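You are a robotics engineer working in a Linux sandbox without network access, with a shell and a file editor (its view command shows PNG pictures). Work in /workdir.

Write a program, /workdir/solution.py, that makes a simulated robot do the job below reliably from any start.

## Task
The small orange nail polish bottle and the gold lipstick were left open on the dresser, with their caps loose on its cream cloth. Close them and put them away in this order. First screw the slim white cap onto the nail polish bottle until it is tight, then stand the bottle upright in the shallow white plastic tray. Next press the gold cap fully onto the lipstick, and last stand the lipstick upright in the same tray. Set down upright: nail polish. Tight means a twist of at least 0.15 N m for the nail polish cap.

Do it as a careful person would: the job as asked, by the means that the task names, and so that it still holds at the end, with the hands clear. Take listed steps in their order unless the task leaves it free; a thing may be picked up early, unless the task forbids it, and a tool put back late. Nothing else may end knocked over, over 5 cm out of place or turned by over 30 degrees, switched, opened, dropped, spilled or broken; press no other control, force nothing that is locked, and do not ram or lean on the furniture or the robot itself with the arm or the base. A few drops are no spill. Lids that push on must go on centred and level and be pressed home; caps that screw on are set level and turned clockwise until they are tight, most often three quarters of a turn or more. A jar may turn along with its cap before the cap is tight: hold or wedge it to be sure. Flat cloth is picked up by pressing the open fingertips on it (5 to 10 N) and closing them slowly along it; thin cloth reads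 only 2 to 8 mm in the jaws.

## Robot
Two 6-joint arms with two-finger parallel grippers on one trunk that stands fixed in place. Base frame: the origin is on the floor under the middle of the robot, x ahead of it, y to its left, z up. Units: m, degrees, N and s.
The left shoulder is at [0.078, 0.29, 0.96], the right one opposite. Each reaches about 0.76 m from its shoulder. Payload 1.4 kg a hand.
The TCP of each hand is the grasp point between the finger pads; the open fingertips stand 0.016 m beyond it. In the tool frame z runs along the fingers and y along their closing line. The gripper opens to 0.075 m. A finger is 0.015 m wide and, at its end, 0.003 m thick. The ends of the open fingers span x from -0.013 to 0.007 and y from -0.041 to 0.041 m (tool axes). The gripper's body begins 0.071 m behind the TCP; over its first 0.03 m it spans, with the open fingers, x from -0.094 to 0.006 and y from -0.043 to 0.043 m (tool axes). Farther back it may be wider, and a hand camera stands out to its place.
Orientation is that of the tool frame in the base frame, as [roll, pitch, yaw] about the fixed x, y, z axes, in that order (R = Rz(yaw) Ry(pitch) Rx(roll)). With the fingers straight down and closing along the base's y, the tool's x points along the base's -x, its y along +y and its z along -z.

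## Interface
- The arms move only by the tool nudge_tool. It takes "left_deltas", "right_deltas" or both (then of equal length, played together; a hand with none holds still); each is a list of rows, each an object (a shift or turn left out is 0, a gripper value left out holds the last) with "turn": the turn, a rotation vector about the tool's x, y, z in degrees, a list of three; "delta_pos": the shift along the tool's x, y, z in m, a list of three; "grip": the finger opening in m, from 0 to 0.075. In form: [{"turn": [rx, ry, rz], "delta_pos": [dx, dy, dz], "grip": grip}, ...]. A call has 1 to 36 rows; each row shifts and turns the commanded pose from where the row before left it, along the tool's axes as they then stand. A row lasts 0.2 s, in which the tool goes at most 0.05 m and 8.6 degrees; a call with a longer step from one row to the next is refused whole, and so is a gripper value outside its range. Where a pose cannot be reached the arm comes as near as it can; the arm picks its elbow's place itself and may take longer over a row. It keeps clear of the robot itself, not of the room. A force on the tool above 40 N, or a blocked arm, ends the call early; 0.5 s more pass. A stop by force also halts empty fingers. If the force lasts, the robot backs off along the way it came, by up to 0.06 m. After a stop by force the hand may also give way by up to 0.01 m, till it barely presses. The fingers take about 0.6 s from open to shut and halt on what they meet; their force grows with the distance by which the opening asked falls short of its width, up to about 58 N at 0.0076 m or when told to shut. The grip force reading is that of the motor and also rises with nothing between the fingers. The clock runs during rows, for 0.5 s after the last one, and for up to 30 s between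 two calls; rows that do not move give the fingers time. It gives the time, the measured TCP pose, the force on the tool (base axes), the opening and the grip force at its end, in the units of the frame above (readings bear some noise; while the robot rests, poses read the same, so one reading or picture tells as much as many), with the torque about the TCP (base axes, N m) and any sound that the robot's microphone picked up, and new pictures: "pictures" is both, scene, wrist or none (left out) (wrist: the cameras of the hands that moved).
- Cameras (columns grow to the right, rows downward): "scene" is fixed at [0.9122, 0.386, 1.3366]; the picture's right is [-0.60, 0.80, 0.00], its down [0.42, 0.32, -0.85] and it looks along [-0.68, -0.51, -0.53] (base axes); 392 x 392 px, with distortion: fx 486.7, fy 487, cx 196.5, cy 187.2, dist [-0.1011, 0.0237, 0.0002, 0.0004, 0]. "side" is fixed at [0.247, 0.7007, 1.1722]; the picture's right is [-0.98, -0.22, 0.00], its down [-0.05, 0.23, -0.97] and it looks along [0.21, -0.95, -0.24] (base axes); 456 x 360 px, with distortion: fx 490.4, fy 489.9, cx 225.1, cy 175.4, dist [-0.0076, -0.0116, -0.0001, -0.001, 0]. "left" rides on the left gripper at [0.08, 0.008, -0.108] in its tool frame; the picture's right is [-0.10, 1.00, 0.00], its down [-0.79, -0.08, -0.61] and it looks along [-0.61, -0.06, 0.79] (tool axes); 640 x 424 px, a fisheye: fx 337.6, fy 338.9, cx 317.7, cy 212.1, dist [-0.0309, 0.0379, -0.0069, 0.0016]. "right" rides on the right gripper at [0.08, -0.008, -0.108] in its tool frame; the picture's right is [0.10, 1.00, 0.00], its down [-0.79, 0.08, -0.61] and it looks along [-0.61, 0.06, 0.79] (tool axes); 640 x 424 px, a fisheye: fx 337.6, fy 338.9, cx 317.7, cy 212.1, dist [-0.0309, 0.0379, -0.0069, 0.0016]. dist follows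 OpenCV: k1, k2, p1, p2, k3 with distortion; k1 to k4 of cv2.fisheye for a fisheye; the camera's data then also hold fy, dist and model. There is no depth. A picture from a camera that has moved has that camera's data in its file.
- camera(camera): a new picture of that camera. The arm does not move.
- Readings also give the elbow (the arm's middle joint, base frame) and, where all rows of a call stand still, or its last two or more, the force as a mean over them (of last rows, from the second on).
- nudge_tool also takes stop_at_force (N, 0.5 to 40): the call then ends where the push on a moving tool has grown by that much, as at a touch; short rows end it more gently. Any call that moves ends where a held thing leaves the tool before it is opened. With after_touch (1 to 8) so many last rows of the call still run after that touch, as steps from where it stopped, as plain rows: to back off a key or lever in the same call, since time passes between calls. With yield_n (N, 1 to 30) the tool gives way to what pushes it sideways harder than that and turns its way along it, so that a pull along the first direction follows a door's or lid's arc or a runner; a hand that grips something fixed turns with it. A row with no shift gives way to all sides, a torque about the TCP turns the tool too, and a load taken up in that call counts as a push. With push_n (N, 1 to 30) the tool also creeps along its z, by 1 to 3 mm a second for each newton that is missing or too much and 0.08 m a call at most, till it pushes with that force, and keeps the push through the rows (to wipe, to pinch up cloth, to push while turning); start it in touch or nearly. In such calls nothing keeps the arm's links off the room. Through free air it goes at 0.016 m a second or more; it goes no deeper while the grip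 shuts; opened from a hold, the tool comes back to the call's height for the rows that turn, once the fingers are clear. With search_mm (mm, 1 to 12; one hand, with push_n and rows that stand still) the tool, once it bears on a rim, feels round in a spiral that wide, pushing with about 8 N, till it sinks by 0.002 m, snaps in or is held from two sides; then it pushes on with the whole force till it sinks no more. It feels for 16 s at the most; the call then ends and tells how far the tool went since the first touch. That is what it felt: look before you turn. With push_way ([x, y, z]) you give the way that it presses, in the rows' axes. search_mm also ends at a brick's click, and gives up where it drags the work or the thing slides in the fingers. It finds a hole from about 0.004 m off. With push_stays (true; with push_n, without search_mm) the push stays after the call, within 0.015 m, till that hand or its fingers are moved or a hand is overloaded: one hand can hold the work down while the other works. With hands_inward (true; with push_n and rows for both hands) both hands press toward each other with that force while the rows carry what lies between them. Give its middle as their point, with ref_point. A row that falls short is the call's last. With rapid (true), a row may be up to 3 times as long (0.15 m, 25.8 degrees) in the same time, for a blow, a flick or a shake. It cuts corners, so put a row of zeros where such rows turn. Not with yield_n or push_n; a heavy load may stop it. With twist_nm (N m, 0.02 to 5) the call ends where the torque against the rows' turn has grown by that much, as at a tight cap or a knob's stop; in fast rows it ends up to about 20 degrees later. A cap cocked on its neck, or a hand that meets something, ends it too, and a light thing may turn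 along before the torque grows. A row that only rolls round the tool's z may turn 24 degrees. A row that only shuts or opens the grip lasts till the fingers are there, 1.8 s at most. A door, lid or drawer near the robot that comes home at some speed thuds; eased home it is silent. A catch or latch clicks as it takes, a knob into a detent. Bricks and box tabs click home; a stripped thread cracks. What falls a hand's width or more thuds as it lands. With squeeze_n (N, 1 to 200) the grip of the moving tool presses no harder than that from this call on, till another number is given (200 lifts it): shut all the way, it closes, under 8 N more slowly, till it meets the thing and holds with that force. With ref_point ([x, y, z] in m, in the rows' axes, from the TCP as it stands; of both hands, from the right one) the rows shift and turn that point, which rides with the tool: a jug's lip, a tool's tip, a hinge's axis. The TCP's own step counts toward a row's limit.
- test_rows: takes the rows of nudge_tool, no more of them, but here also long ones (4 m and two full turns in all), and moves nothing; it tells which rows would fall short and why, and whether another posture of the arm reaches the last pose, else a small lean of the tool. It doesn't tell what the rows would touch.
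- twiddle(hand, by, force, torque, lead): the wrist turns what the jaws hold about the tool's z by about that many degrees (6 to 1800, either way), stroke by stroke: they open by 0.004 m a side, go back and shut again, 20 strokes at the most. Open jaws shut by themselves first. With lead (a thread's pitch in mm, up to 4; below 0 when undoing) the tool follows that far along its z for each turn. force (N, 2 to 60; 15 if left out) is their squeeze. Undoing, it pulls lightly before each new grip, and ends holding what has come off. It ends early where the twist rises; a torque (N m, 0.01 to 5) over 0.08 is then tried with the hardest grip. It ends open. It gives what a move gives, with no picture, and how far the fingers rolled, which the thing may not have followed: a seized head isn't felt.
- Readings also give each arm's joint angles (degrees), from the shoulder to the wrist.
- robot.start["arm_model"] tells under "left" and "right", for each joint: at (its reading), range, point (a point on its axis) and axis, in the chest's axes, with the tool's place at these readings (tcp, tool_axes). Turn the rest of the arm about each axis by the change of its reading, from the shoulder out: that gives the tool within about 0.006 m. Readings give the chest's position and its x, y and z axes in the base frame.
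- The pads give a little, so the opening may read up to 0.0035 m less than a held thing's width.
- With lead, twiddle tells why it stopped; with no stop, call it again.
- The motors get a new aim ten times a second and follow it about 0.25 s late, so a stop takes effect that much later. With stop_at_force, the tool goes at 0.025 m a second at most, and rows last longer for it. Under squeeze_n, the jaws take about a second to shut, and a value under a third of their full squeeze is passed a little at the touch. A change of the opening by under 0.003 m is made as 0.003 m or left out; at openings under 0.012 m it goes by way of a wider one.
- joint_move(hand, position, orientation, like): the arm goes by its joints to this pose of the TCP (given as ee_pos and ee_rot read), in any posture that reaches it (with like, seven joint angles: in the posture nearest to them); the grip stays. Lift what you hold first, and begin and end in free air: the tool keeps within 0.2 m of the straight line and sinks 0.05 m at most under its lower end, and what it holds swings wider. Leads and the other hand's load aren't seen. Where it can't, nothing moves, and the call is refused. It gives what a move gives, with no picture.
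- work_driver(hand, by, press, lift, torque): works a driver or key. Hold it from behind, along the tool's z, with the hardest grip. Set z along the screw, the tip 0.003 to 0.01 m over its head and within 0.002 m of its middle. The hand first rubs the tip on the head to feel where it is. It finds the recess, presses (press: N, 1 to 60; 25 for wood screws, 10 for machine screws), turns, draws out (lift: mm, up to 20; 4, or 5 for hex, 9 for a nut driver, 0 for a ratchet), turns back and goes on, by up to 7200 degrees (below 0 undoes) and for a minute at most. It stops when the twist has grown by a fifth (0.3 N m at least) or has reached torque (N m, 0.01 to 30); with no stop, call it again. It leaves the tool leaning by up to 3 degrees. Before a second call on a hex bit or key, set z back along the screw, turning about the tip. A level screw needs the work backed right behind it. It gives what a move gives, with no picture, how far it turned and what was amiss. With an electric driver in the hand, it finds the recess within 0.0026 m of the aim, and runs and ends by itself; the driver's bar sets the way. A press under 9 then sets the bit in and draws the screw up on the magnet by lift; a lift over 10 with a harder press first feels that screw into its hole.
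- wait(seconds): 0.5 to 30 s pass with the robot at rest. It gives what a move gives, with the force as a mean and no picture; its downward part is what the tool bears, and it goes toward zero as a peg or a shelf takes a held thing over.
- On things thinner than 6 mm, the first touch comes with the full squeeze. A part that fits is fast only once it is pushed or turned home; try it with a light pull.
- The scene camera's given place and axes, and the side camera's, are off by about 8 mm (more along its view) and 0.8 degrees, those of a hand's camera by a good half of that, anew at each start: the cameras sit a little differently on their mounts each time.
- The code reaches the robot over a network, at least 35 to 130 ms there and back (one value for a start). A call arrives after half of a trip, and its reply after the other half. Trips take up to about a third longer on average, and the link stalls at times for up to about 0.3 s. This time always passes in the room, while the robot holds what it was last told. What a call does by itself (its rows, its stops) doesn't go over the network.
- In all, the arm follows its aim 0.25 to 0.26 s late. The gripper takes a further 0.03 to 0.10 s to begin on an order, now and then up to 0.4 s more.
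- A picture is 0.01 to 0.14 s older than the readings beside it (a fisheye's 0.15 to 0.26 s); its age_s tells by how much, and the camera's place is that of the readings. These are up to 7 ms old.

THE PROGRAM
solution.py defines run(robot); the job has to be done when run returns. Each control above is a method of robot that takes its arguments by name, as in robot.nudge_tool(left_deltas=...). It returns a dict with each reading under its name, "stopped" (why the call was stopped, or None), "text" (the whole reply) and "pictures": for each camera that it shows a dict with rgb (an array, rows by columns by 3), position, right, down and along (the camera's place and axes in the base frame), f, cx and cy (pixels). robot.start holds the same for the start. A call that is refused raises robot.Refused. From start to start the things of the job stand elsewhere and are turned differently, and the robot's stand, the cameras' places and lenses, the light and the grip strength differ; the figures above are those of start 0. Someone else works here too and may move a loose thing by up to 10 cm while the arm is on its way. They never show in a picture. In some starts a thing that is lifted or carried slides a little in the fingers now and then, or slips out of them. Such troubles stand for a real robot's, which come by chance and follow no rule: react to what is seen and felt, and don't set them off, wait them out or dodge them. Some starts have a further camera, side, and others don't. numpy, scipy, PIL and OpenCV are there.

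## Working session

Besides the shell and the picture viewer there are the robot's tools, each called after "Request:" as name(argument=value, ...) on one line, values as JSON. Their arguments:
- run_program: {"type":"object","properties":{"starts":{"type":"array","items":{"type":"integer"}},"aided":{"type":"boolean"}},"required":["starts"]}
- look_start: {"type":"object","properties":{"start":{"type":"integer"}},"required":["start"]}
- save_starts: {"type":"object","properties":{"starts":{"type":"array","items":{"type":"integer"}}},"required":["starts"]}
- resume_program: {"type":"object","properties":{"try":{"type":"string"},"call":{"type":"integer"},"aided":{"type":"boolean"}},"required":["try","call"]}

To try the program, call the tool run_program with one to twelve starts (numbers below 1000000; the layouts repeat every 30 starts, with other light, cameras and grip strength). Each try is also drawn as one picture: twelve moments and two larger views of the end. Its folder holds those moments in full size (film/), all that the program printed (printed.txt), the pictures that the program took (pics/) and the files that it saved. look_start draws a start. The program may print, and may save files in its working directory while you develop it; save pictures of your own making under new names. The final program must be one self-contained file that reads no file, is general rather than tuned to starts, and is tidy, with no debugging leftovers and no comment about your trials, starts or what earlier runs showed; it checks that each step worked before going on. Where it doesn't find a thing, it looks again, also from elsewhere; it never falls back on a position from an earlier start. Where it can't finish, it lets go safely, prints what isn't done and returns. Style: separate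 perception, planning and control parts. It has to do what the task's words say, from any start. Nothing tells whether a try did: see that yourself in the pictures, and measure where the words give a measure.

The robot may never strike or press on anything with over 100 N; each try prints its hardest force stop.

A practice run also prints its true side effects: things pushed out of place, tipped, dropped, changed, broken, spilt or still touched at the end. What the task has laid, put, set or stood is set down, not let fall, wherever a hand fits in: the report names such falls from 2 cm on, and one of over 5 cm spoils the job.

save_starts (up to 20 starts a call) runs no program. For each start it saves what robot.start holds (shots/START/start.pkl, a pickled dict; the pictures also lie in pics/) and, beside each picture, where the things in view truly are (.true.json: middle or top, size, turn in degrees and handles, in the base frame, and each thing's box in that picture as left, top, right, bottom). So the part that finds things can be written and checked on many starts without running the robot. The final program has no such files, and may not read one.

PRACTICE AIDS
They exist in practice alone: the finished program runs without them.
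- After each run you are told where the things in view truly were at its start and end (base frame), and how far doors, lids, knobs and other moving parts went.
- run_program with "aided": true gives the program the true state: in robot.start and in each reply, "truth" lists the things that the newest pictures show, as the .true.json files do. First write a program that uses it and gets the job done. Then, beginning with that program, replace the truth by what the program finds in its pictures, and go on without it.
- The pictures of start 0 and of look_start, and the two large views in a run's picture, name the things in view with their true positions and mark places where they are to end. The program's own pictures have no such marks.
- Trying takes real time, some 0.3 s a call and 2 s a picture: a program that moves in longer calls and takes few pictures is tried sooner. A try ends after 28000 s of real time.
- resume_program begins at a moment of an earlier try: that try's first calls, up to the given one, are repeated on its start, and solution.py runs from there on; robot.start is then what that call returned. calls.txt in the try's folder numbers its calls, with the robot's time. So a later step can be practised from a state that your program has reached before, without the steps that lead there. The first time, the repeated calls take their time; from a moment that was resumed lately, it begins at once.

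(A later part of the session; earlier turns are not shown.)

View /workdir/runs/052_start351/film.png

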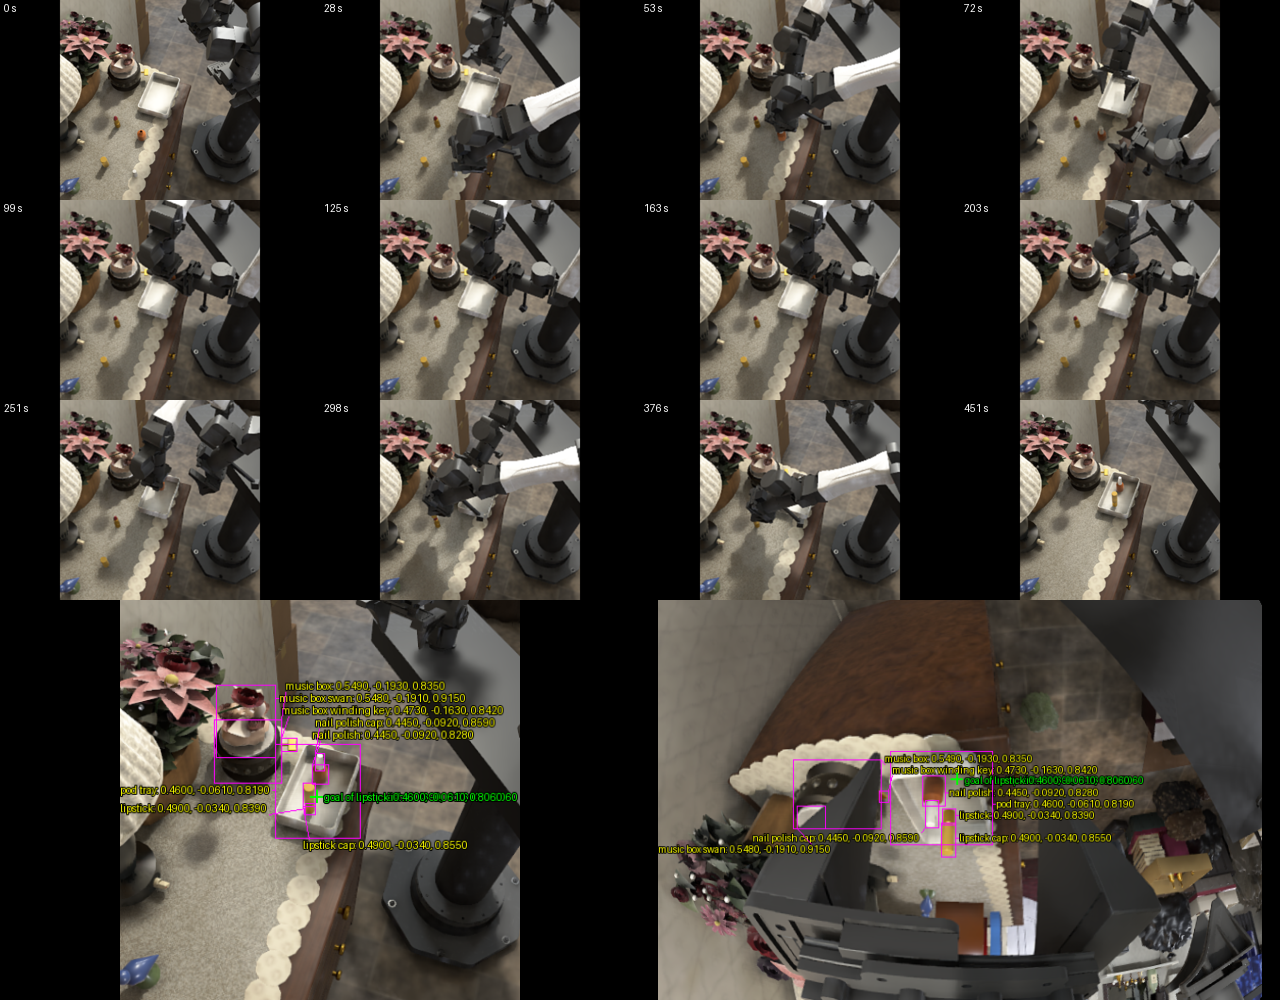

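View /workdir/runs/051_start345/film.png

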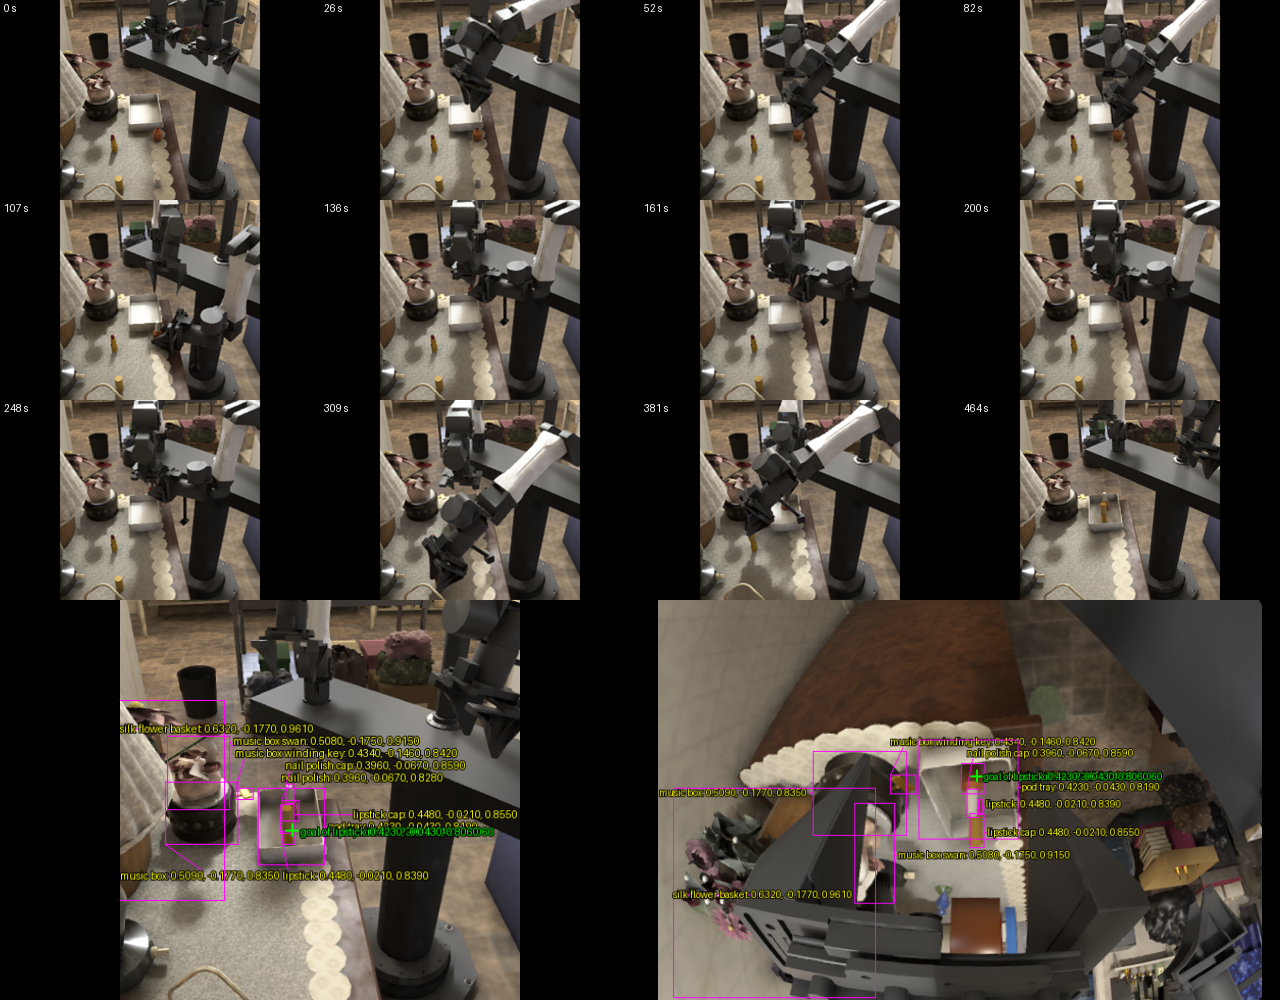

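```bash
cd /workdir && cmp solution.py solution_v6_final.py && echo same; cat runs/05[012]_start*/printed.txt | sort | uniq -c; grep -n -i -E "start [0-9]|trial|earlier run|debug|todo|xxx|tuned|practice|aided|truth|pickle|imwrite|np\.save|np\.load|[^_a-z]open\(" solution.py; python3 -m pyflakes solution.py 2>/dev/null; sed -n 1,40p solution.py; grep -n "^# ---\|^# ===\|^class \|^def run" solution.py | head -60; for d in runs/05[012]_start*; do grep -i -h -o -E "thud[a-z]*|crack[a-z]*|left the (tool|hand)[a-z ]*|slip[a-z]*" $d/calls.txt | sort | uniq -c | sed "s|^|$d |"; done
```

```text
same
     30 Done.
"""Close the nail polish and the lipstick, and stand both in the tray.

Lengths are in metres and angles in radians, unless a name or a comment says
otherwise. A pose is a 4 x 4 matrix in the robot's base frame.
"""
from contextlib import suppress
from itertools import product
from operator import itemgetter

import cv2
import numpy as np
from scipy.spatial import KDTree
from scipy.spatial.distance import cdist
from scipy.spatial.transform import Rotation

MM = 1e-3
DEG = np.pi / 180
UP = np.array([0.0, 0.0, 1.0])
LEFT, RIGHT = "left", "right"
OTHER = {LEFT: RIGHT, RIGHT: LEFT}
BOTTLE, WHITE_CAP = "nail polish bottle", "white cap"
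LIPSTICK, GOLD_CAP = "lipstick", "gold cap"
BASES = {WHITE_CAP: BOTTLE, GOLD_CAP: LIPSTICK}
TABLE, FRONT, TRAY = "dresser top", "dresser's front edge", "tray"


class Trouble(Exception):
    """A step did not work out; the message says what."""


class NoWay(Trouble):
    """A move was not made, for want of room or reach."""


# =============================================================================
# Geometry
# =============================================================================

def unit(v):
    return v / (np.linalg.norm(v, axis=-1, keepdims=True) + 1e-12)
27:class Trouble(Exception):
31:class NoWay(Trouble):
35:# =============================================================================
37:# =============================================================================
135:class Arm:
187:# =============================================================================
189:# =============================================================================
191:class Solid:
247:class Tray:
293:class View:
373:class Outline:
506:# =============================================================================
508:# =============================================================================
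514:class Tracker:
808:# =============================================================================
810:# =============================================================================
964:class Eyes:
1074:# =============================================================================
1076:# =============================================================================
1137:class Room:
1265:class Planner(Room):
1454:# =============================================================================
1456:# =============================================================================
1458:class Friction:
1479:class Hand:
1653:# =============================================================================
1655:# =============================================================================
1657:class Skills:
1941:class Fitting:
2018:class Job(Skills):
2294:def run(robot):
```

```bash
cd /workdir && ls runs/052_start351 && head -c 1500 runs/052_start351/calls.txt && cat tr.sh && sed -n 1657,2295p solution.py
```

```text
calls.txt
film
film.png
pics
printed.txt
solution.py
1 3.2 s nudge_tool
2 6.4 s nudge_tool
3 6.4 s camera
4 10.2 s nudge_tool
5 10.2 s camera
6 14.1 s nudge_tool
7 14.2 s camera
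8 17.0 s nudge_tool
9 17.1 s camera
10 22.4 s nudge_tool
11 22.4 s camera
12 23.9 s nudge_tool
13 27.5 s nudge_tool
14 27.6 s camera
15 29.6 s nudge_tool
16 30.8 s nudge_tool
17 30.8 s camera
18 33.5 s nudge_tool
19 34.6 s nudge_tool
20 34.7 s camera
21 36.1 s nudge_tool
22 37.3 s nudge_tool
23 39.0 s nudge_tool
24 39.1 s camera
25 41.0 s nudge_tool
26 44.1 s nudge_tool
27 44.2 s camera
28 47.9 s nudge_tool
29 48.0 s camera
30 48.3 s camera
31 48.6 s camera
32 52.6 s nudge_tool
33 52.7 s camera
34 53.0 s camera
35 57.0 s nudge_tool
36 59.6 s nudge_tool
37 59.7 s camera
38 60.0 s camera
39 61.2 s nudge_tool
40 63.1 s nudge_tool
41 63.2 s camera
42 63.5 s camera
43 65.5 s nudge_tool
44 66.5 s nudge_tool
45 72.2 s nudge_tool
46 72.2 s camera
47 74.1 s nudge_tool
48 75.2 s nudge_tool
49 75.3 s camera
50 77.7 s nudge_tool
51 77.8 s camera
52 79.0 s nudge_tool
53 79.1 s camera
54 80.8 s nudge_tool
55 83.5 s nudge_tool
56 86.9 s nudge_tool
57 91.7 s nudge_tool
58 91.8 s camera
59 92.1 s camera
60 95.1 s nudge_tool
61 96.3 s nudge_tool
62 96.4 s camera
63 96.7 s camera
64 99.3 s nudge_tool
65 100.5 s nudge_tool
66 101.7 s nudge_tool
67 102.8 s nudge_tool
68 104.0 s nudge_tool
69 105.2 s nudge_tool
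70 106.4 s nudge_tool
71 107.5 s nudge_tool
72 108.9 s nudge_tool
73 110.3 s nudge_tool
74 111.9 s nudge_tool
75 113.5 s nudge_tool
76 115.0 s nudge_tool
77 116.6 s n#!/bin/bash
# tr.sh RUN from to : condensed trace
awk -v a=$2 -v b=${3:-9999} '{n=substr($1,2)+0} n>=a && n<=b' runs/$1/trace.txt | sed -E "s/; (${4:-L|G})\([^;]*//g; s/ F\[[^]]*\]//" | grep -v "plan . rest\|plan . look on\| go t\|see . ${5:-L}(\|see . $" | cut -c1-150
class Skills:
    """Looking for things, taking them and setting them down, each checked by eye."""

    def __init__(self, robot):
        self.tracker = Tracker(robot.start)
        self.eyes = Eyes(robot, self.tracker)
        self.right, self.left = self.hands = [Hand(robot, self.tracker, side) for side in (RIGHT, LEFT)]
        self.troubles, self.dropped = 0, set()

    def plan(self, hand, **options):
        return Planner(self.tracker, hand.side, **options)

    def with_cap(self, name):
        return [name] + self.tracker.load(name)

    def other(self, hand):
        return self.left if hand is self.right else self.right

    def nearer(self, point):
        return min(self.hands, key=lambda hand: np.linalg.norm(hand.arm.base - point))

    def holder(self, name):
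        return next((hand for hand in self.hands if name in self.tracker.load(hand.side)), None)

    def go(self, hand, goal):
        hand.travel(self.plan(hand).route(goal))

    def rest(self, hand):
        self.go(hand, self.plan(hand).resting())
        hand.open_wide()

    def look_on(self, watcher, point, tool):
        """Let one hand's camera watch a point from the side, where the other hand works at the pose tool."""
        azimuth = hand_azimuth(tool) - np.sign(watcher.arm.base[1]) * 100 * DEG
        watcher.open_wide()
        planner = self.plan(watcher, other_goal=shifted(tool, UP * 0.05))
        self.go(watcher, planner.watch(point, azimuth, 0.12, 0.07, 45 * DEG))

    def unknown(self):
        return [name for name in (*SOLIDS, TRAY, FRONT) if name not in self.tracker.things]

    def lose(self, name):
        """Note that a thing has to be looked for anew."""
        if self.holder(name):
            self.dropped.add(name)
        self.tracker.seat(name, TABLE, 0, spread(2, 2, 0, 0, 0, 0))
        self.eyes.lost.add(name)

    def whole(self, name):
        """The thing itself, or the base that it sits on."""
        return BASES[name] if self.tracker.carrier(name) in SOLIDS else name

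    def survey(self):
        """Find all things, the tray and the dresser's front edge, and learn the errors of both arms."""
        eyes, tracker = self.eyes, self.tracker
        self.rest(self.right)
        for count, goal in enumerate(self.plan(self.left).overlooks() * 2, 1):
            self.go(self.left, goal)
            eyes.look(LEFT)
            eyes.find_missed()
            if count >= 4 and tracker.solids:
                if TRAY not in tracker.things:
                    eyes.find_tray()
                if FRONT not in tracker.things:
                    eyes.find_front()
            if not self.unknown():
                planner, point = self.plan(self.right), tracker[BOTTLE][:3, 3]
                self.go(self.right, planner.watch(point, planner.outward(point), 0.19, 0.17, 20 * DEG))
                eyes.look(RIGHT)
                return
        raise Trouble("cannot find the " + " and the ".join(self.unknown()))

    def look_round(self, hand, point):
        """Look down on a point from several sides, and make sure of the tray if that is near."""
        for goal in self.plan(hand).views_down(point):
            self.go(hand, goal)
            self.eyes.look(hand.side)
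        if self.tracker.is_over_tray(point, 0.04) and not self.eyes.sees_tray():
            self.eyes.find_tray()

    def inspect(self, name, point):
        """Tell whether a lost thing is near a point, and see how it stands or lies there."""
        eyes, tracker, hand = self.eyes, self.tracker, self.nearer(point)
        self.rest(self.other(hand))
        hand.open_wide()
        eyes.views = []
        self.look_round(hand, np.r_[point[:2], tracker.table_height + 0.015])
        found = eyes.find(name, fallen=True)
        if found and not is_upright(tracker[name]):
            self.look_round(hand, tracker.middle(name))
        self.rest(hand)
        return found

    def look_for(self, name):
        """Search for a lost thing where it was, then from afar, and last in the tray, whose walls may hide it."""
        def likely_places():
            yield self.tracker.middle(name)
            for goal in self.plan(self.left).overlooks():
                self.go(self.left, goal)
                self.eyes.look(LEFT)
                if (where := self.eyes.seek(name, fallen=True)) is not None:
                    yield where[:3, 3]
            yield self.tracker[TRAY][:3, 3]

        if not any(self.inspect(name, point) for point in likely_places()):
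            raise Trouble(f"cannot find the {name}")

    def handle(self, name):
        """The part by which a fallen thing is stood up; a closed lipstick can only be gripped by its cap."""
        return name if name == BOTTLE else self.with_cap(name)[-1]

    def choose_grasp(self, name, part):
        """The hand, its pose and its crowding for taking a fallen thing by one of its parts."""
        choices = []
        for hand in self.hands:
            planner = self.plan(hand, opening=Planner.fallen_opening(part), work=self.with_cap(name))
            cost, *grasp = planner.fallen_grasp(part, to_stand=part == self.handle(name))
            choices.append((cost - 0.2 * (hand is self.hands[self.troubles % 2]), hand, *grasp))
        return min(choices, key=itemgetter(0))[1:]

    def stand_up(self, name):
        """Stand a fallen thing on the cloth; if it lies the wrong way for that, lay it down better.

        A bottle whose body leaves no room for the fingers is first lifted out by its cap.
        """
        for hand in self.hands:
            self.put_aside(hand)
            self.rest(hand)
        part, top = self.handle(name), self.with_cap(name)[-1]
        hand, tool, crowding = self.choose_grasp(name, part)
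        if part != top and crowding > 0.65 and (by_top := self.choose_grasp(name, top))[2] < crowding - 0.15:
            part, (hand, tool, _) = top, by_top
        if tool is None:
            raise NoWay(f"the fallen {name} is out of reach")
        self.take(hand, name, tool, Planner.fallen_opening(part), 45)
        hand.lift(0.045)
        if part != self.handle(name):
            self.lay_down(hand, name)
        self.put_aside(hand)

    def locate(self, name):
        """Have a thing stand free: set it down, look for it if it is lost, and stand it up if it has fallen over."""
        if self.holder(name):
            self.put_aside(self.holder(name))
        for _ in range(5):
            if not is_upright(self.tracker[name]):
                self.lose(name)
            if name in self.eyes.lost:
                self.look_for(name)
            if is_upright(self.tracker[name]):
                return
            self.stand_up(name)
        raise Trouble(f"the {name} does not stand")

    def sees(self, name, *hands):
        """Whether these hands' cameras show a thing, or the cap on it, where it is expected."""
        return bool({seen for hand in hands for seen in self.eyes.look(hand.side)} & set(self.with_cap(name)))

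    def confirm(self, name, *hands):
        """Look at a thing; it has to be where it is expected, or still to be felt between the fingers."""
        if not self.sees(name, *hands):
            self.tracker.loosen(name, spread(4, 4, 1, 1, 1, 0) * (self.tracker.carrier(name) not in SOLIDS))
            if not self.sees(name, *hands) and not (self.holder(name) and self.holder(name).is_holding):
                self.lose(self.whole(name))
                raise Trouble(f"the {name} is not where it was")

    def take(self, hand, name, tool, opening, squeeze, watcher=None):
        """Close in on a thing by eye and grip it or its cap; tool is the planned pose."""
        tracker, watcher = self.tracker, watcher or hand
        grasp = inverse(tracker[name]) @ tool
        hand.grip(opening)
        self.go(hand, shifted(backed(tool, Planner.STAND_OFF), UP * 0.015))
        for distance, step in ((0.03, 10 * MM), (0, 5 * MM)):
            self.confirm(name, watcher)
            hand.settle(backed(tracker[name] @ grasp, distance), step, 1 * MM, 2)
        self.eyes.look(watcher.side)
        if np.linalg.norm(difference(hand.pose, tracker[name] @ grasp)[:3]) > 1.2 * MM:
            hand.settle(tracker[name] @ grasp, 5 * MM, 1 * MM)
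        parts = [name] + [cap for cap in tracker.load(name) if (inverse(tracker[cap]) @ hand.pose)[2, 3] > 0]
        self.shut(hand, parts[-1], squeeze)
        tracker.pinch(name, hand.side)
        self.eyes.look(watcher.side)

    def shut(self, hand, name, squeeze):
        if not -7 * MM < hand.grip(0, squeeze) - 2 * SOLIDS[name].radius < 1.2 * MM:
            if not self.holder(name):
                self.lose(self.whole(name))
            raise Trouble(f"the fingers missed the {name}")

    def pick(self, hand, name, height, pitch, squeeze, then_to=None):
        self.put_aside(hand)
        self.locate(name)
        opening = 2 * SOLIDS[name].radius + 0.022
        tool = self.plan(hand, opening=opening, work=self.with_cap(name)).grasp(
            name, height, pitch, then_to, swerve=[0, 15 * DEG, -15 * DEG][self.troubles % 3])
        self.take(hand, name, tool, opening, squeeze)
        hand.hop(shifted(backed(hand.pose, 0.012), UP * 0.012))

    def release(self, hand):
        """Open the fingers and draw them back."""
        hand.grip(min(hand.opening + 0.022, Hand.OPEN))
        hand.draw_back()

    def hover(self, hand, name, feet, height):
        """Bring the held thing over the best of the (cost, point) feet; return that point."""
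        tool = self.plan(hand).bring(name, feet, height)
        foot = (tool @ inverse(hand.pose) @ self.tracker[name])[:3, 3]
        self.go(hand, shifted(tool, UP * height))
        self.confirm(name, hand, self.other(hand))
        return foot

    def touch_down(self, hand, tool):
        """Lower the hand to a pose, and on until its load is felt to rest."""
        hand.settle(shifted(tool, UP * 0.012), 5 * MM, 1.5 * MM, 2)
        goal = hand.pose
        for fall in (0.015, 0.004, 0.004, 0.004):
            goal = shifted(goal, -UP * fall)
            hand.sink(goal, fall, lift_first=False)
            if hand.pose[2, 3] - goal[2, 3] > 3 * MM:
                return
        raise Trouble(f"the {hand.side} hand's load finds nothing to rest on")

    def set_down(self, hand, name, foot):
        """Stand the held thing on a point below it, and let go."""
        tracker = self.tracker
        self.touch_down(hand, held_upright(hand.pose, tracker[name], foot, hand_azimuth(hand.pose)))
        tracker.seat(name, TABLE, foot[2] - tracker.table_height, spread(2, 2, 0, 0, 0, 0))
        tracker.loosen(name, spread(0, 0, 1.5, 0, 0, 0))
        self.dropped.discard(name)
        self.release(hand)
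        self.confirm(name, hand, self.other(hand))

    def lay_down(self, hand, name):
        tool = self.plan(hand).lay(name, self.handle(name))
        self.go(hand, shifted(tool, UP * 0.03))
        self.touch_down(hand, tool)
        self.tracker.hand_over(name, TABLE, spread(3, 3, 1, 3, 3, 0))
        self.release(hand)

    def stand_aside(self, hand, name):
        """Stand the held thing on the cloth; a level hand's camera hangs too low to see that, so the other looks on."""
        foot, watcher = self.hover(hand, name, self.plan(hand).cloth_feet(0.06), 0.025), self.other(hand)
        if self.tracker[hand.side, "camera"][2, 3] < foot[2] + 0.03 and not watcher.is_holding:
            self.look_on(watcher, foot + UP * 0.035, hand.pose)
            self.confirm(name, watcher)
        self.set_down(hand, name, foot)

    def put_aside(self, hand):
        """Put what a hand holds on the cloth, upright if its grip and its reach allow that."""
        for name in self.tracker.load(hand.side)[:1]:
            if can_stand_up(hand.pose, self.tracker[name]):
                with suppress(NoWay):
                    self.stand_aside(hand, name)
            if self.holder(name):
                self.lay_down(hand, name)

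    def grips_body(self, hand):
        """Whether a hand holds the bottle by its wide body."""
        return self.holder(BOTTLE) is hand and hand.opening > 0.02

    def note_slide(self, hand):
        """A bottle that was taken by its body and now feels narrow has slid down and hangs by its cap."""
        bottle = self.tracker[BOTTLE]
        height = place(inverse(bottle), hand.pose[:3, 3])[2]
        if self.holder(BOTTLE) is hand and not self.grips_body(hand) and height < 0.035:
            self.tracker.put(BOTTLE, hand.side, bottle @ pose(UP * (height - 0.062)), spread(3, 3, 9, 4, 4, 0.1))

    def get_clear(self, hand):
        """After a mishap: see what a hand still holds, and take it away from the work."""
        tracker, load = self.tracker, self.tracker.load(hand.side)
        hand.anchor()
        if load:
            hand.grip(0, 45)
            if hand.is_holding:
                self.note_slide(hand)
                return hand.lift(max(0, tracker.table_height + 0.07 - tracker[load[0]][2, 3]))
            self.lose(load[0])
        if hand.squeezing:
            hand.grip(min(hand.opening + 0.012, Hand.OPEN))
        if any(np.linalg.norm(hand.pose[:3, 3] - tracker.middle(name)) < 0.08 for name in tracker.solids):
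< truncated lines 366-416 >
...f, gap, stroke, within):
        for count in range(7):
            foot = self.tracker[self.base][:3, 3] + gap + self.trim
            self.goal = held_upright(self.hand.pose, self.tracker[self.cap], foot, self.azimuth)
            self.hand.sink(self.goal, stroke)
            if not count:
                self.look()
            miss = self.gap - gap
            self.trim -= max(0.9 / (count + 1), 0.35) * np.clip(miss, -3 * MM, 3 * MM)
            if np.linalg.norm(miss[:2]) < within and abs(miss[2]) < 1.5 * MM:
                break

    def lower(self, height):
        """Carry the last stroke on until the cap's mouth would be at this height."""
        fall = self.gap[2] - height
        self.goal = shifted(self.goal, -UP * fall)
        self.hand.sink(self.goal, fall, lift_first=False)

    def enter(self, stroke):
        """Get the cap's mouth past the rim."""
        for aim in self.AIMS:
            self.rehearse(rotation(UP * self.azimuth) @ [*aim, 2.5] * MM + UP * self.rim, stroke, 0.55 * MM)
            self.lower(self.rim - 4.5 * MM)
            self.tracker.loosen(self.base, spread(1, 1, 0.1, 1, 1, 0))
            if not self.look() and self.gap[2] < self.rim - 2 * MM:
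                return
            self.tracker.seat(self.base, TABLE, 0, spread(0.5, 0.5, 0, 0, 0, 0))
            self.tracker.loosen(self.cap, spread(1, 1, 1.5, 0, 0, 0))
        raise Trouble(f"the {self.cap} does not go onto the {self.base}")


class Job(Skills):
    """The steps of the job, in their order."""

    CAP_SET_ON = 0.0394
    SLEEVE_RIM, CAP_RESTING, CAP_SNAPPED = 0.0495, 0.0275, 0.0263
    # The task's 0.15 N m, plus the wrist's own friction and a margin for the readings' errors.
    TIGHT = 0.15 + 0.06 + 0.07

    PATIENCE = 8

    def __init__(self, robot):
        super().__init__(robot)
        self.closed = set()

    def is_gold_cap_on(self):
        mouth = place(inverse(self.tracker[LIPSTICK]), self.tracker[GOLD_CAP][:3, 3])
        return np.linalg.norm(mouth[:2]) < 8 * MM and mouth[2] < self.SLEEVE_RIM - 5 * MM

    def is_stowed(self, name):
        tracker = self.tracker
        stands = tracker.carrier(name) == TABLE and name not in self.eyes.lost | self.dropped
        return stands and is_upright(tracker[name]) and tracker.is_over_tray(tracker.middle(name))

    def open_steps(self):
        """The steps that are still to do, in their order, as (words, method)."""
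        steps = [("find the things", self.survey, lambda: True),
                 ("set the white cap on the nail polish", self.cap_bottle, lambda: self.whole(WHITE_CAP) == BOTTLE),
                 ("screw the white cap tight", self.screw, lambda: BOTTLE in self.closed),
                 ("stand the nail polish in the tray", self.stow_bottle, lambda: self.is_stowed(BOTTLE)),
                 ("set the gold cap on the lipstick", self.cap_lipstick, self.is_gold_cap_on),
                 ("press the gold cap home", self.press, lambda: LIPSTICK in self.closed),
                 ("stand the lipstick in the tray", self.stow_lipstick, lambda: self.is_stowed(LIPSTICK))]
        return [(words, step) for words, step, is_done in steps if self.unknown() or not is_done()]

    def check_white_cap(self, *hands):
        """Make sure that the white cap is still on the bottle."""
        self.confirm(BOTTLE, *hands)
        if self.eyes.shows_neck() and self.eyes.missed[WHITE_CAP]:
            self.lose(WHITE_CAP)
            raise Trouble("the white cap seems to have come off")

    def is_neck_bare(self):
        """Have the bottle stand free, and see from close by whether it is open."""
        self.locate(BOTTLE)
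        self.rest(self.left)
        self.right.open_wide()
        planner, neck = self.plan(self.right), place(self.tracker[BOTTLE], UP * SOLIDS[BOTTLE].height)
        self.go(self.right, planner.watch(neck, planner.outward(neck), 0.1, 0.04, 48 * DEG))
        self.confirm(BOTTLE, self.right)
        return self.eyes.shows_neck()

    def note_cap_on(self, cap, height, sigma):
        """Note that a cap rests at this height on its base, which stands on the cloth."""
        tracker, base = self.tracker, BASES[cap]
        tracker.seat(base, TABLE, 0, spread(1, 1, 0, 0, 0, 0))
        tracker.put(cap, base, shifted(tracker[base], UP * height), sigma)
        self.eyes.lost.discard(cap)

    def fetch_cap(self, cap, height, squeeze, rise):
        """Have a cap's base standing free and the cap in the left hand, which is to go this high over the base."""
        base = BASES[cap]
        if self.eyes.missed[cap] and not self.eyes.lost:
            self.put_aside(self.left)
        self.locate(base)
        if self.holder(cap) is not self.left:
            self.pick(self.left, cap, height, 41 * DEG, squeeze, place(self.tracker[base], UP * rise))

    def cap_bottle(self):
        """Set the white cap on the bottle, unless it was given up for lost and turns out to be there."""
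        seat = self.CAP_SET_ON, spread(0.1, 0.1, 1, 0.3, 0.3, 0.1)
        if WHITE_CAP in self.eyes.lost and not self.is_neck_bare():
            return self.note_cap_on(WHITE_CAP, *seat)
        self.fetch_cap(WHITE_CAP, 0.026, 30, 0.1)
        Fitting(self, WHITE_CAP, BOTTLE, SOLIDS[BOTTLE].height).enter(12 * MM)
        self.note_cap_on(WHITE_CAP, *seat)
        self.release(self.left)
        self.check_white_cap(*self.hands)

    def twist(self, readings):
        """The twist (N m) that the right hand puts on the cap, as a mean of so many readings."""
        replies = [self.right.reply] + [self.right.call("wait", seconds=0.5) for _ in range(readings - 1)]
        return np.mean([reply["right_torque"] for reply in replies], axis=0) @ self.tracker[BOTTLE][:3, 2]

    def quarter_turn(self, stiffness):
        """Turn the gripped cap clockwise, in shorter steps as it gets stiff; return the twist that it took lately."""
        right, start, angle = self.right, self.right.pose, 0
        while angle < 80 * DEG:
            step = min(np.interp(stiffness, [0.09, 0.15, 0.22], [15, 5, 2]) * DEG, 90 * DEG - angle)
            right.roll(start, angle, angle + step)
            angle, stiffness = angle + step, max(self.twist(1), 0.9 * stiffness)
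            if self.twist(1) > 0.85 * self.TIGHT and self.twist(5) > self.TIGHT:
                self.closed.add(BOTTLE)
                break
        right.ease()
        right.grip(0.03)
        right.roll(start, angle, 0)
        return stiffness

    def hold_bottle(self):
        """Take the bottle from the side; if there is no room for that, move it to the front first."""
        left, right = self.left, self.right
        self.locate(BOTTLE)
        planner = self.plan(left, opening=0.047, work=(BOTTLE, WHITE_CAP), alone=True)
        tool = planner.level_grasp()
        if min(planner.gaps(tool)) < 0.25:
            self.rest(right)
            height, pitch = (0.058, 25) if self.tracker.is_over_tray(self.tracker.middle(BOTTLE), 0.03) else (0.02, 55)
            self.pick(left, BOTTLE, height, pitch * DEG, 45)
            self.put_aside(left)
            tool = self.plan(left, opening=0.047, work=(BOTTLE, WHITE_CAP), alone=True).level_grasp()
        self.look_on(right, place(self.tracker[BOTTLE], UP * 0.035), tool)
        self.take(left, BOTTLE, tool, 0.047, 55, watcher=right)
        left.lift(0.02)

    def screw(self):
        """Hold the bottle in the left hand and turn the cap with the right."""
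        tracker, left, right = self.tracker, self.left, self.right
        if not self.grips_body(left):
            self.hold_bottle()
        tool = self.plan(left, alone=True).screwing_pose()
        right.grip(0.03)
        cap = tool @ inverse(left.pose) @ tracker[WHITE_CAP]
        azimuth = self.plan(right, alone=True).turning(cap, hand_azimuth(tool))[1]
        self.go(right, self.plan(right, other_goal=tool).watch(tool[:3, 3], azimuth, 0.06, 0.12, 20 * DEG))
        self.go(left, tool)
        tracker.allow_slide(BOTTLE)
        self.check_white_cap(left, right)
        height = np.clip(0.007 + place(inverse(tracker[BOTTLE]), left.pose[:3, 3])[2], 0.025, 0.038)
        right.settle(down_the_axis(tracker[WHITE_CAP], 0.057, azimuth), within=1.5 * MM, tries=2)
        stiffness = 0.2
        for _ in range(10):
            self.confirm(BOTTLE, left, right)
            right.settle(down_the_axis(tracker[WHITE_CAP], height, azimuth), 5 * MM, 1 * MM)
            self.shut(right, WHITE_CAP, 45)
            tracker.loosen(WHITE_CAP, spread(0, 0, 1, 0, 0, 0))
            tracker.allow_slide(BOTTLE, 1.5 * MM, 1 * MM, 2 * DEG)
            stiffness = self.quarter_turn(stiffness)
            if BOTTLE in self.closed:
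                return right.hop(backed(right.pose, 0.035))
        raise Trouble("the white cap does not get tight")

    def view_tray(self, watcher, name, turn):
        """Look at the tray from where the other hand will not need room to bring a thing."""
        planner, middle = self.plan(self.other(watcher), alone=True), place(self.tracker[TRAY], UP * Tray.HEIGHT)
        planner = self.plan(watcher, other_goal=shifted(planner.bring(name, planner.tray_feet(name)), UP * 0.05))
        self.go(watcher, planner.watch(middle, planner.outward(middle) + turn, 0.13, 0.12, 30 * DEG))
        self.eyes.look(watcher.side)

    def stow(self, name):
        """Stand a closed thing in the tray, which the other hand's camera watches."""
        if not self.holder(name):
            self.locate(name)
            if self.is_stowed(name):
                return
            hand = self.nearer(self.tracker.middle(name))
            self.rest(self.other(hand))
            self.pick(hand, name, 0.058, 25 * DEG, 45, place(self.tracker[TRAY], UP * 0.1))
        hand = self.holder(name)
        watcher = self.other(hand)
        watcher.open_wide()
        self.eyes.views = []
        self.view_tray(watcher, name, 0)
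        if not self.eyes.sees_tray():
            for turn in (25 * DEG, -25 * DEG):
                self.view_tray(watcher, name, turn)
            self.eyes.find_tray()
            self.view_tray(watcher, name, 0)
        foot = self.hover(hand, name, self.plan(hand).tray_feet(name), 0.055)
        if not self.eyes.sees_tray():
            self.eyes.look(hand.side)
            if not self.eyes.sees_tray():
                raise Trouble("neither camera shows the tray")
        self.set_down(hand, name, foot)

    def pass_bottle(self):
        """The right hand takes the bottle by its tight cap, since the level left hand does not fit into the tray."""
        left, right, bottle = self.left, self.right, self.tracker[BOTTLE]
        left.hop(held_upright(left.pose, bottle, bottle[:3, 3], hand_azimuth(left.pose)))
        self.take(right, BOTTLE, self.plan(right, opening=0.034, alone=True).takeover(), 0.034, 45)
        self.release(left)
        self.confirm(BOTTLE, right, left)

    def stow_bottle(self):
        if self.grips_body(self.left):
            self.pass_bottle()
        self.stow(BOTTLE)

    def cap_lipstick(self):
        self.right.open_wide()
        self.fetch_cap(GOLD_CAP, 0.034, 50, 0.135)
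        fitting = Fitting(self, GOLD_CAP, LIPSTICK, self.SLEEVE_RIM)
        fitting.rehearse(UP * (SOLIDS[LIPSTICK].height + 3 * MM), 8 * MM, 0.8 * MM)
        fitting.lower(self.SLEEVE_RIM + 7 * MM)
        fitting.enter(6 * MM)
        fitting.lower(self.CAP_RESTING - 2 * MM)
        fitting.look()
        if fitting.gap[2] > self.CAP_RESTING + 4 * MM:
            raise Trouble("the gold cap sticks on the sleeve")

    def press_cap(self):
        aside = (self.tracker[LIPSTICK] - self.tracker[GOLD_CAP])[:3, 3] * [1, 1, 0]
        self.left.press(shifted(self.left.pose, aside), 35)

    def draw_near(self):
        """Slide the lipstick by its loose cap toward the arm, and let go."""
        tracker, left = self.tracker, self.left
        planner = self.plan(left, work=[LIPSTICK])
        tool = planner.bring(GOLD_CAP, [(cost, foot + UP * (self.CAP_RESTING + 4 * MM))
                                        for cost, foot in planner.cloth_feet(0.08)])
        left.lift(4 * MM)
        left.slide(tool, 3 * MM)
        under_cap = pose([*tracker[GOLD_CAP][:2, 3], tracker.table_height])
        tracker.put(LIPSTICK, TABLE, under_cap, spread(2, 2, 0.3, 2, 2, 0.1))
        self.confirm(LIPSTICK, left)
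        fall = tracker[GOLD_CAP][2, 3] - tracker.table_height - self.CAP_RESTING + 1 * MM
        left.sink(shifted(left.pose, -UP * fall), fall, lift_first=False)
        left.grip(0.04)
        self.note_cap_on(GOLD_CAP, self.CAP_RESTING, spread(0.3, 0.3, 0.5, 1, 1, 0.1))

    def press(self):
        """Press the cap until it snaps, if need be nearer to the arm and from above, and try it by lifting."""
        tracker, left = self.tracker, self.left
        self.rest(self.right)
        left.snapped = False
        if self.holder(GOLD_CAP):
            self.press_cap()
            if not left.snapped:
                self.draw_near()
        if not left.snapped:
            self.locate(LIPSTICK)
            planner = self.plan(left, work=[LIPSTICK, GOLD_CAP])
            tool = planner.grasp(GOLD_CAP, 0.032, 28 * DEG, place(tracker[TRAY], UP * 0.1))
            self.take(left, GOLD_CAP, tool, 0.04, 55)
            self.press_cap()
        left.lift(0.02)
        self.eyes.look(LEFT, ())
        if self.eyes.shows(LIPSTICK, tracker[LIPSTICK], 5 * MM):
            raise Trouble("the gold cap does not hold on the lipstick")
        cap = tracker[GOLD_CAP]
        tracker.put(LIPSTICK, LEFT, cap @ pose(-UP * self.CAP_SNAPPED), spread(1.5, 1.5, 1.5, 2, 2, 0.1))
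        tracker.put(GOLD_CAP, LIPSTICK, cap, spread(0.1, 0.1, 0.5, 0.1, 0.1, 0.1))
        self.closed.add(LIPSTICK)

    def stow_lipstick(self):
        self.stow(LIPSTICK)
        for name in (BOTTLE, LIPSTICK):
            self.confirm(name, *self.hands)

    def run(self):
        in_a_row = 0
        while self.open_steps() and self.troubles < self.PATIENCE:
            in_a_row = 0 if attempt(*self.open_steps()[0]) else in_a_row + 1
            if in_a_row:
                self.troubles += 1
                for hand in self.hands:
                    attempt("get clear", self.get_clear, hand)
            if in_a_row > 1:
                for hand in self.hands:
                    attempt("let go", self.put_aside, hand)
        undone = [words for words, _ in self.open_steps()]
        for hand in (self.left, self.right):
            attempt("let go", self.put_aside, hand)
            attempt("draw back", self.rest, hand)
        print("Not done: " + "; ".join(undone) + "." if undone else "Done.")


def attempt(words, step, *arguments):
    """Carry out a step; tell whether it went without trouble."""
    try:
        step(*arguments)
    except (Trouble, ValueError, cv2.error) as trouble:
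        print(f"Trying to {words}: {trouble}")
        return False
    return True


def run(robot):
    Job(robot).run()
```

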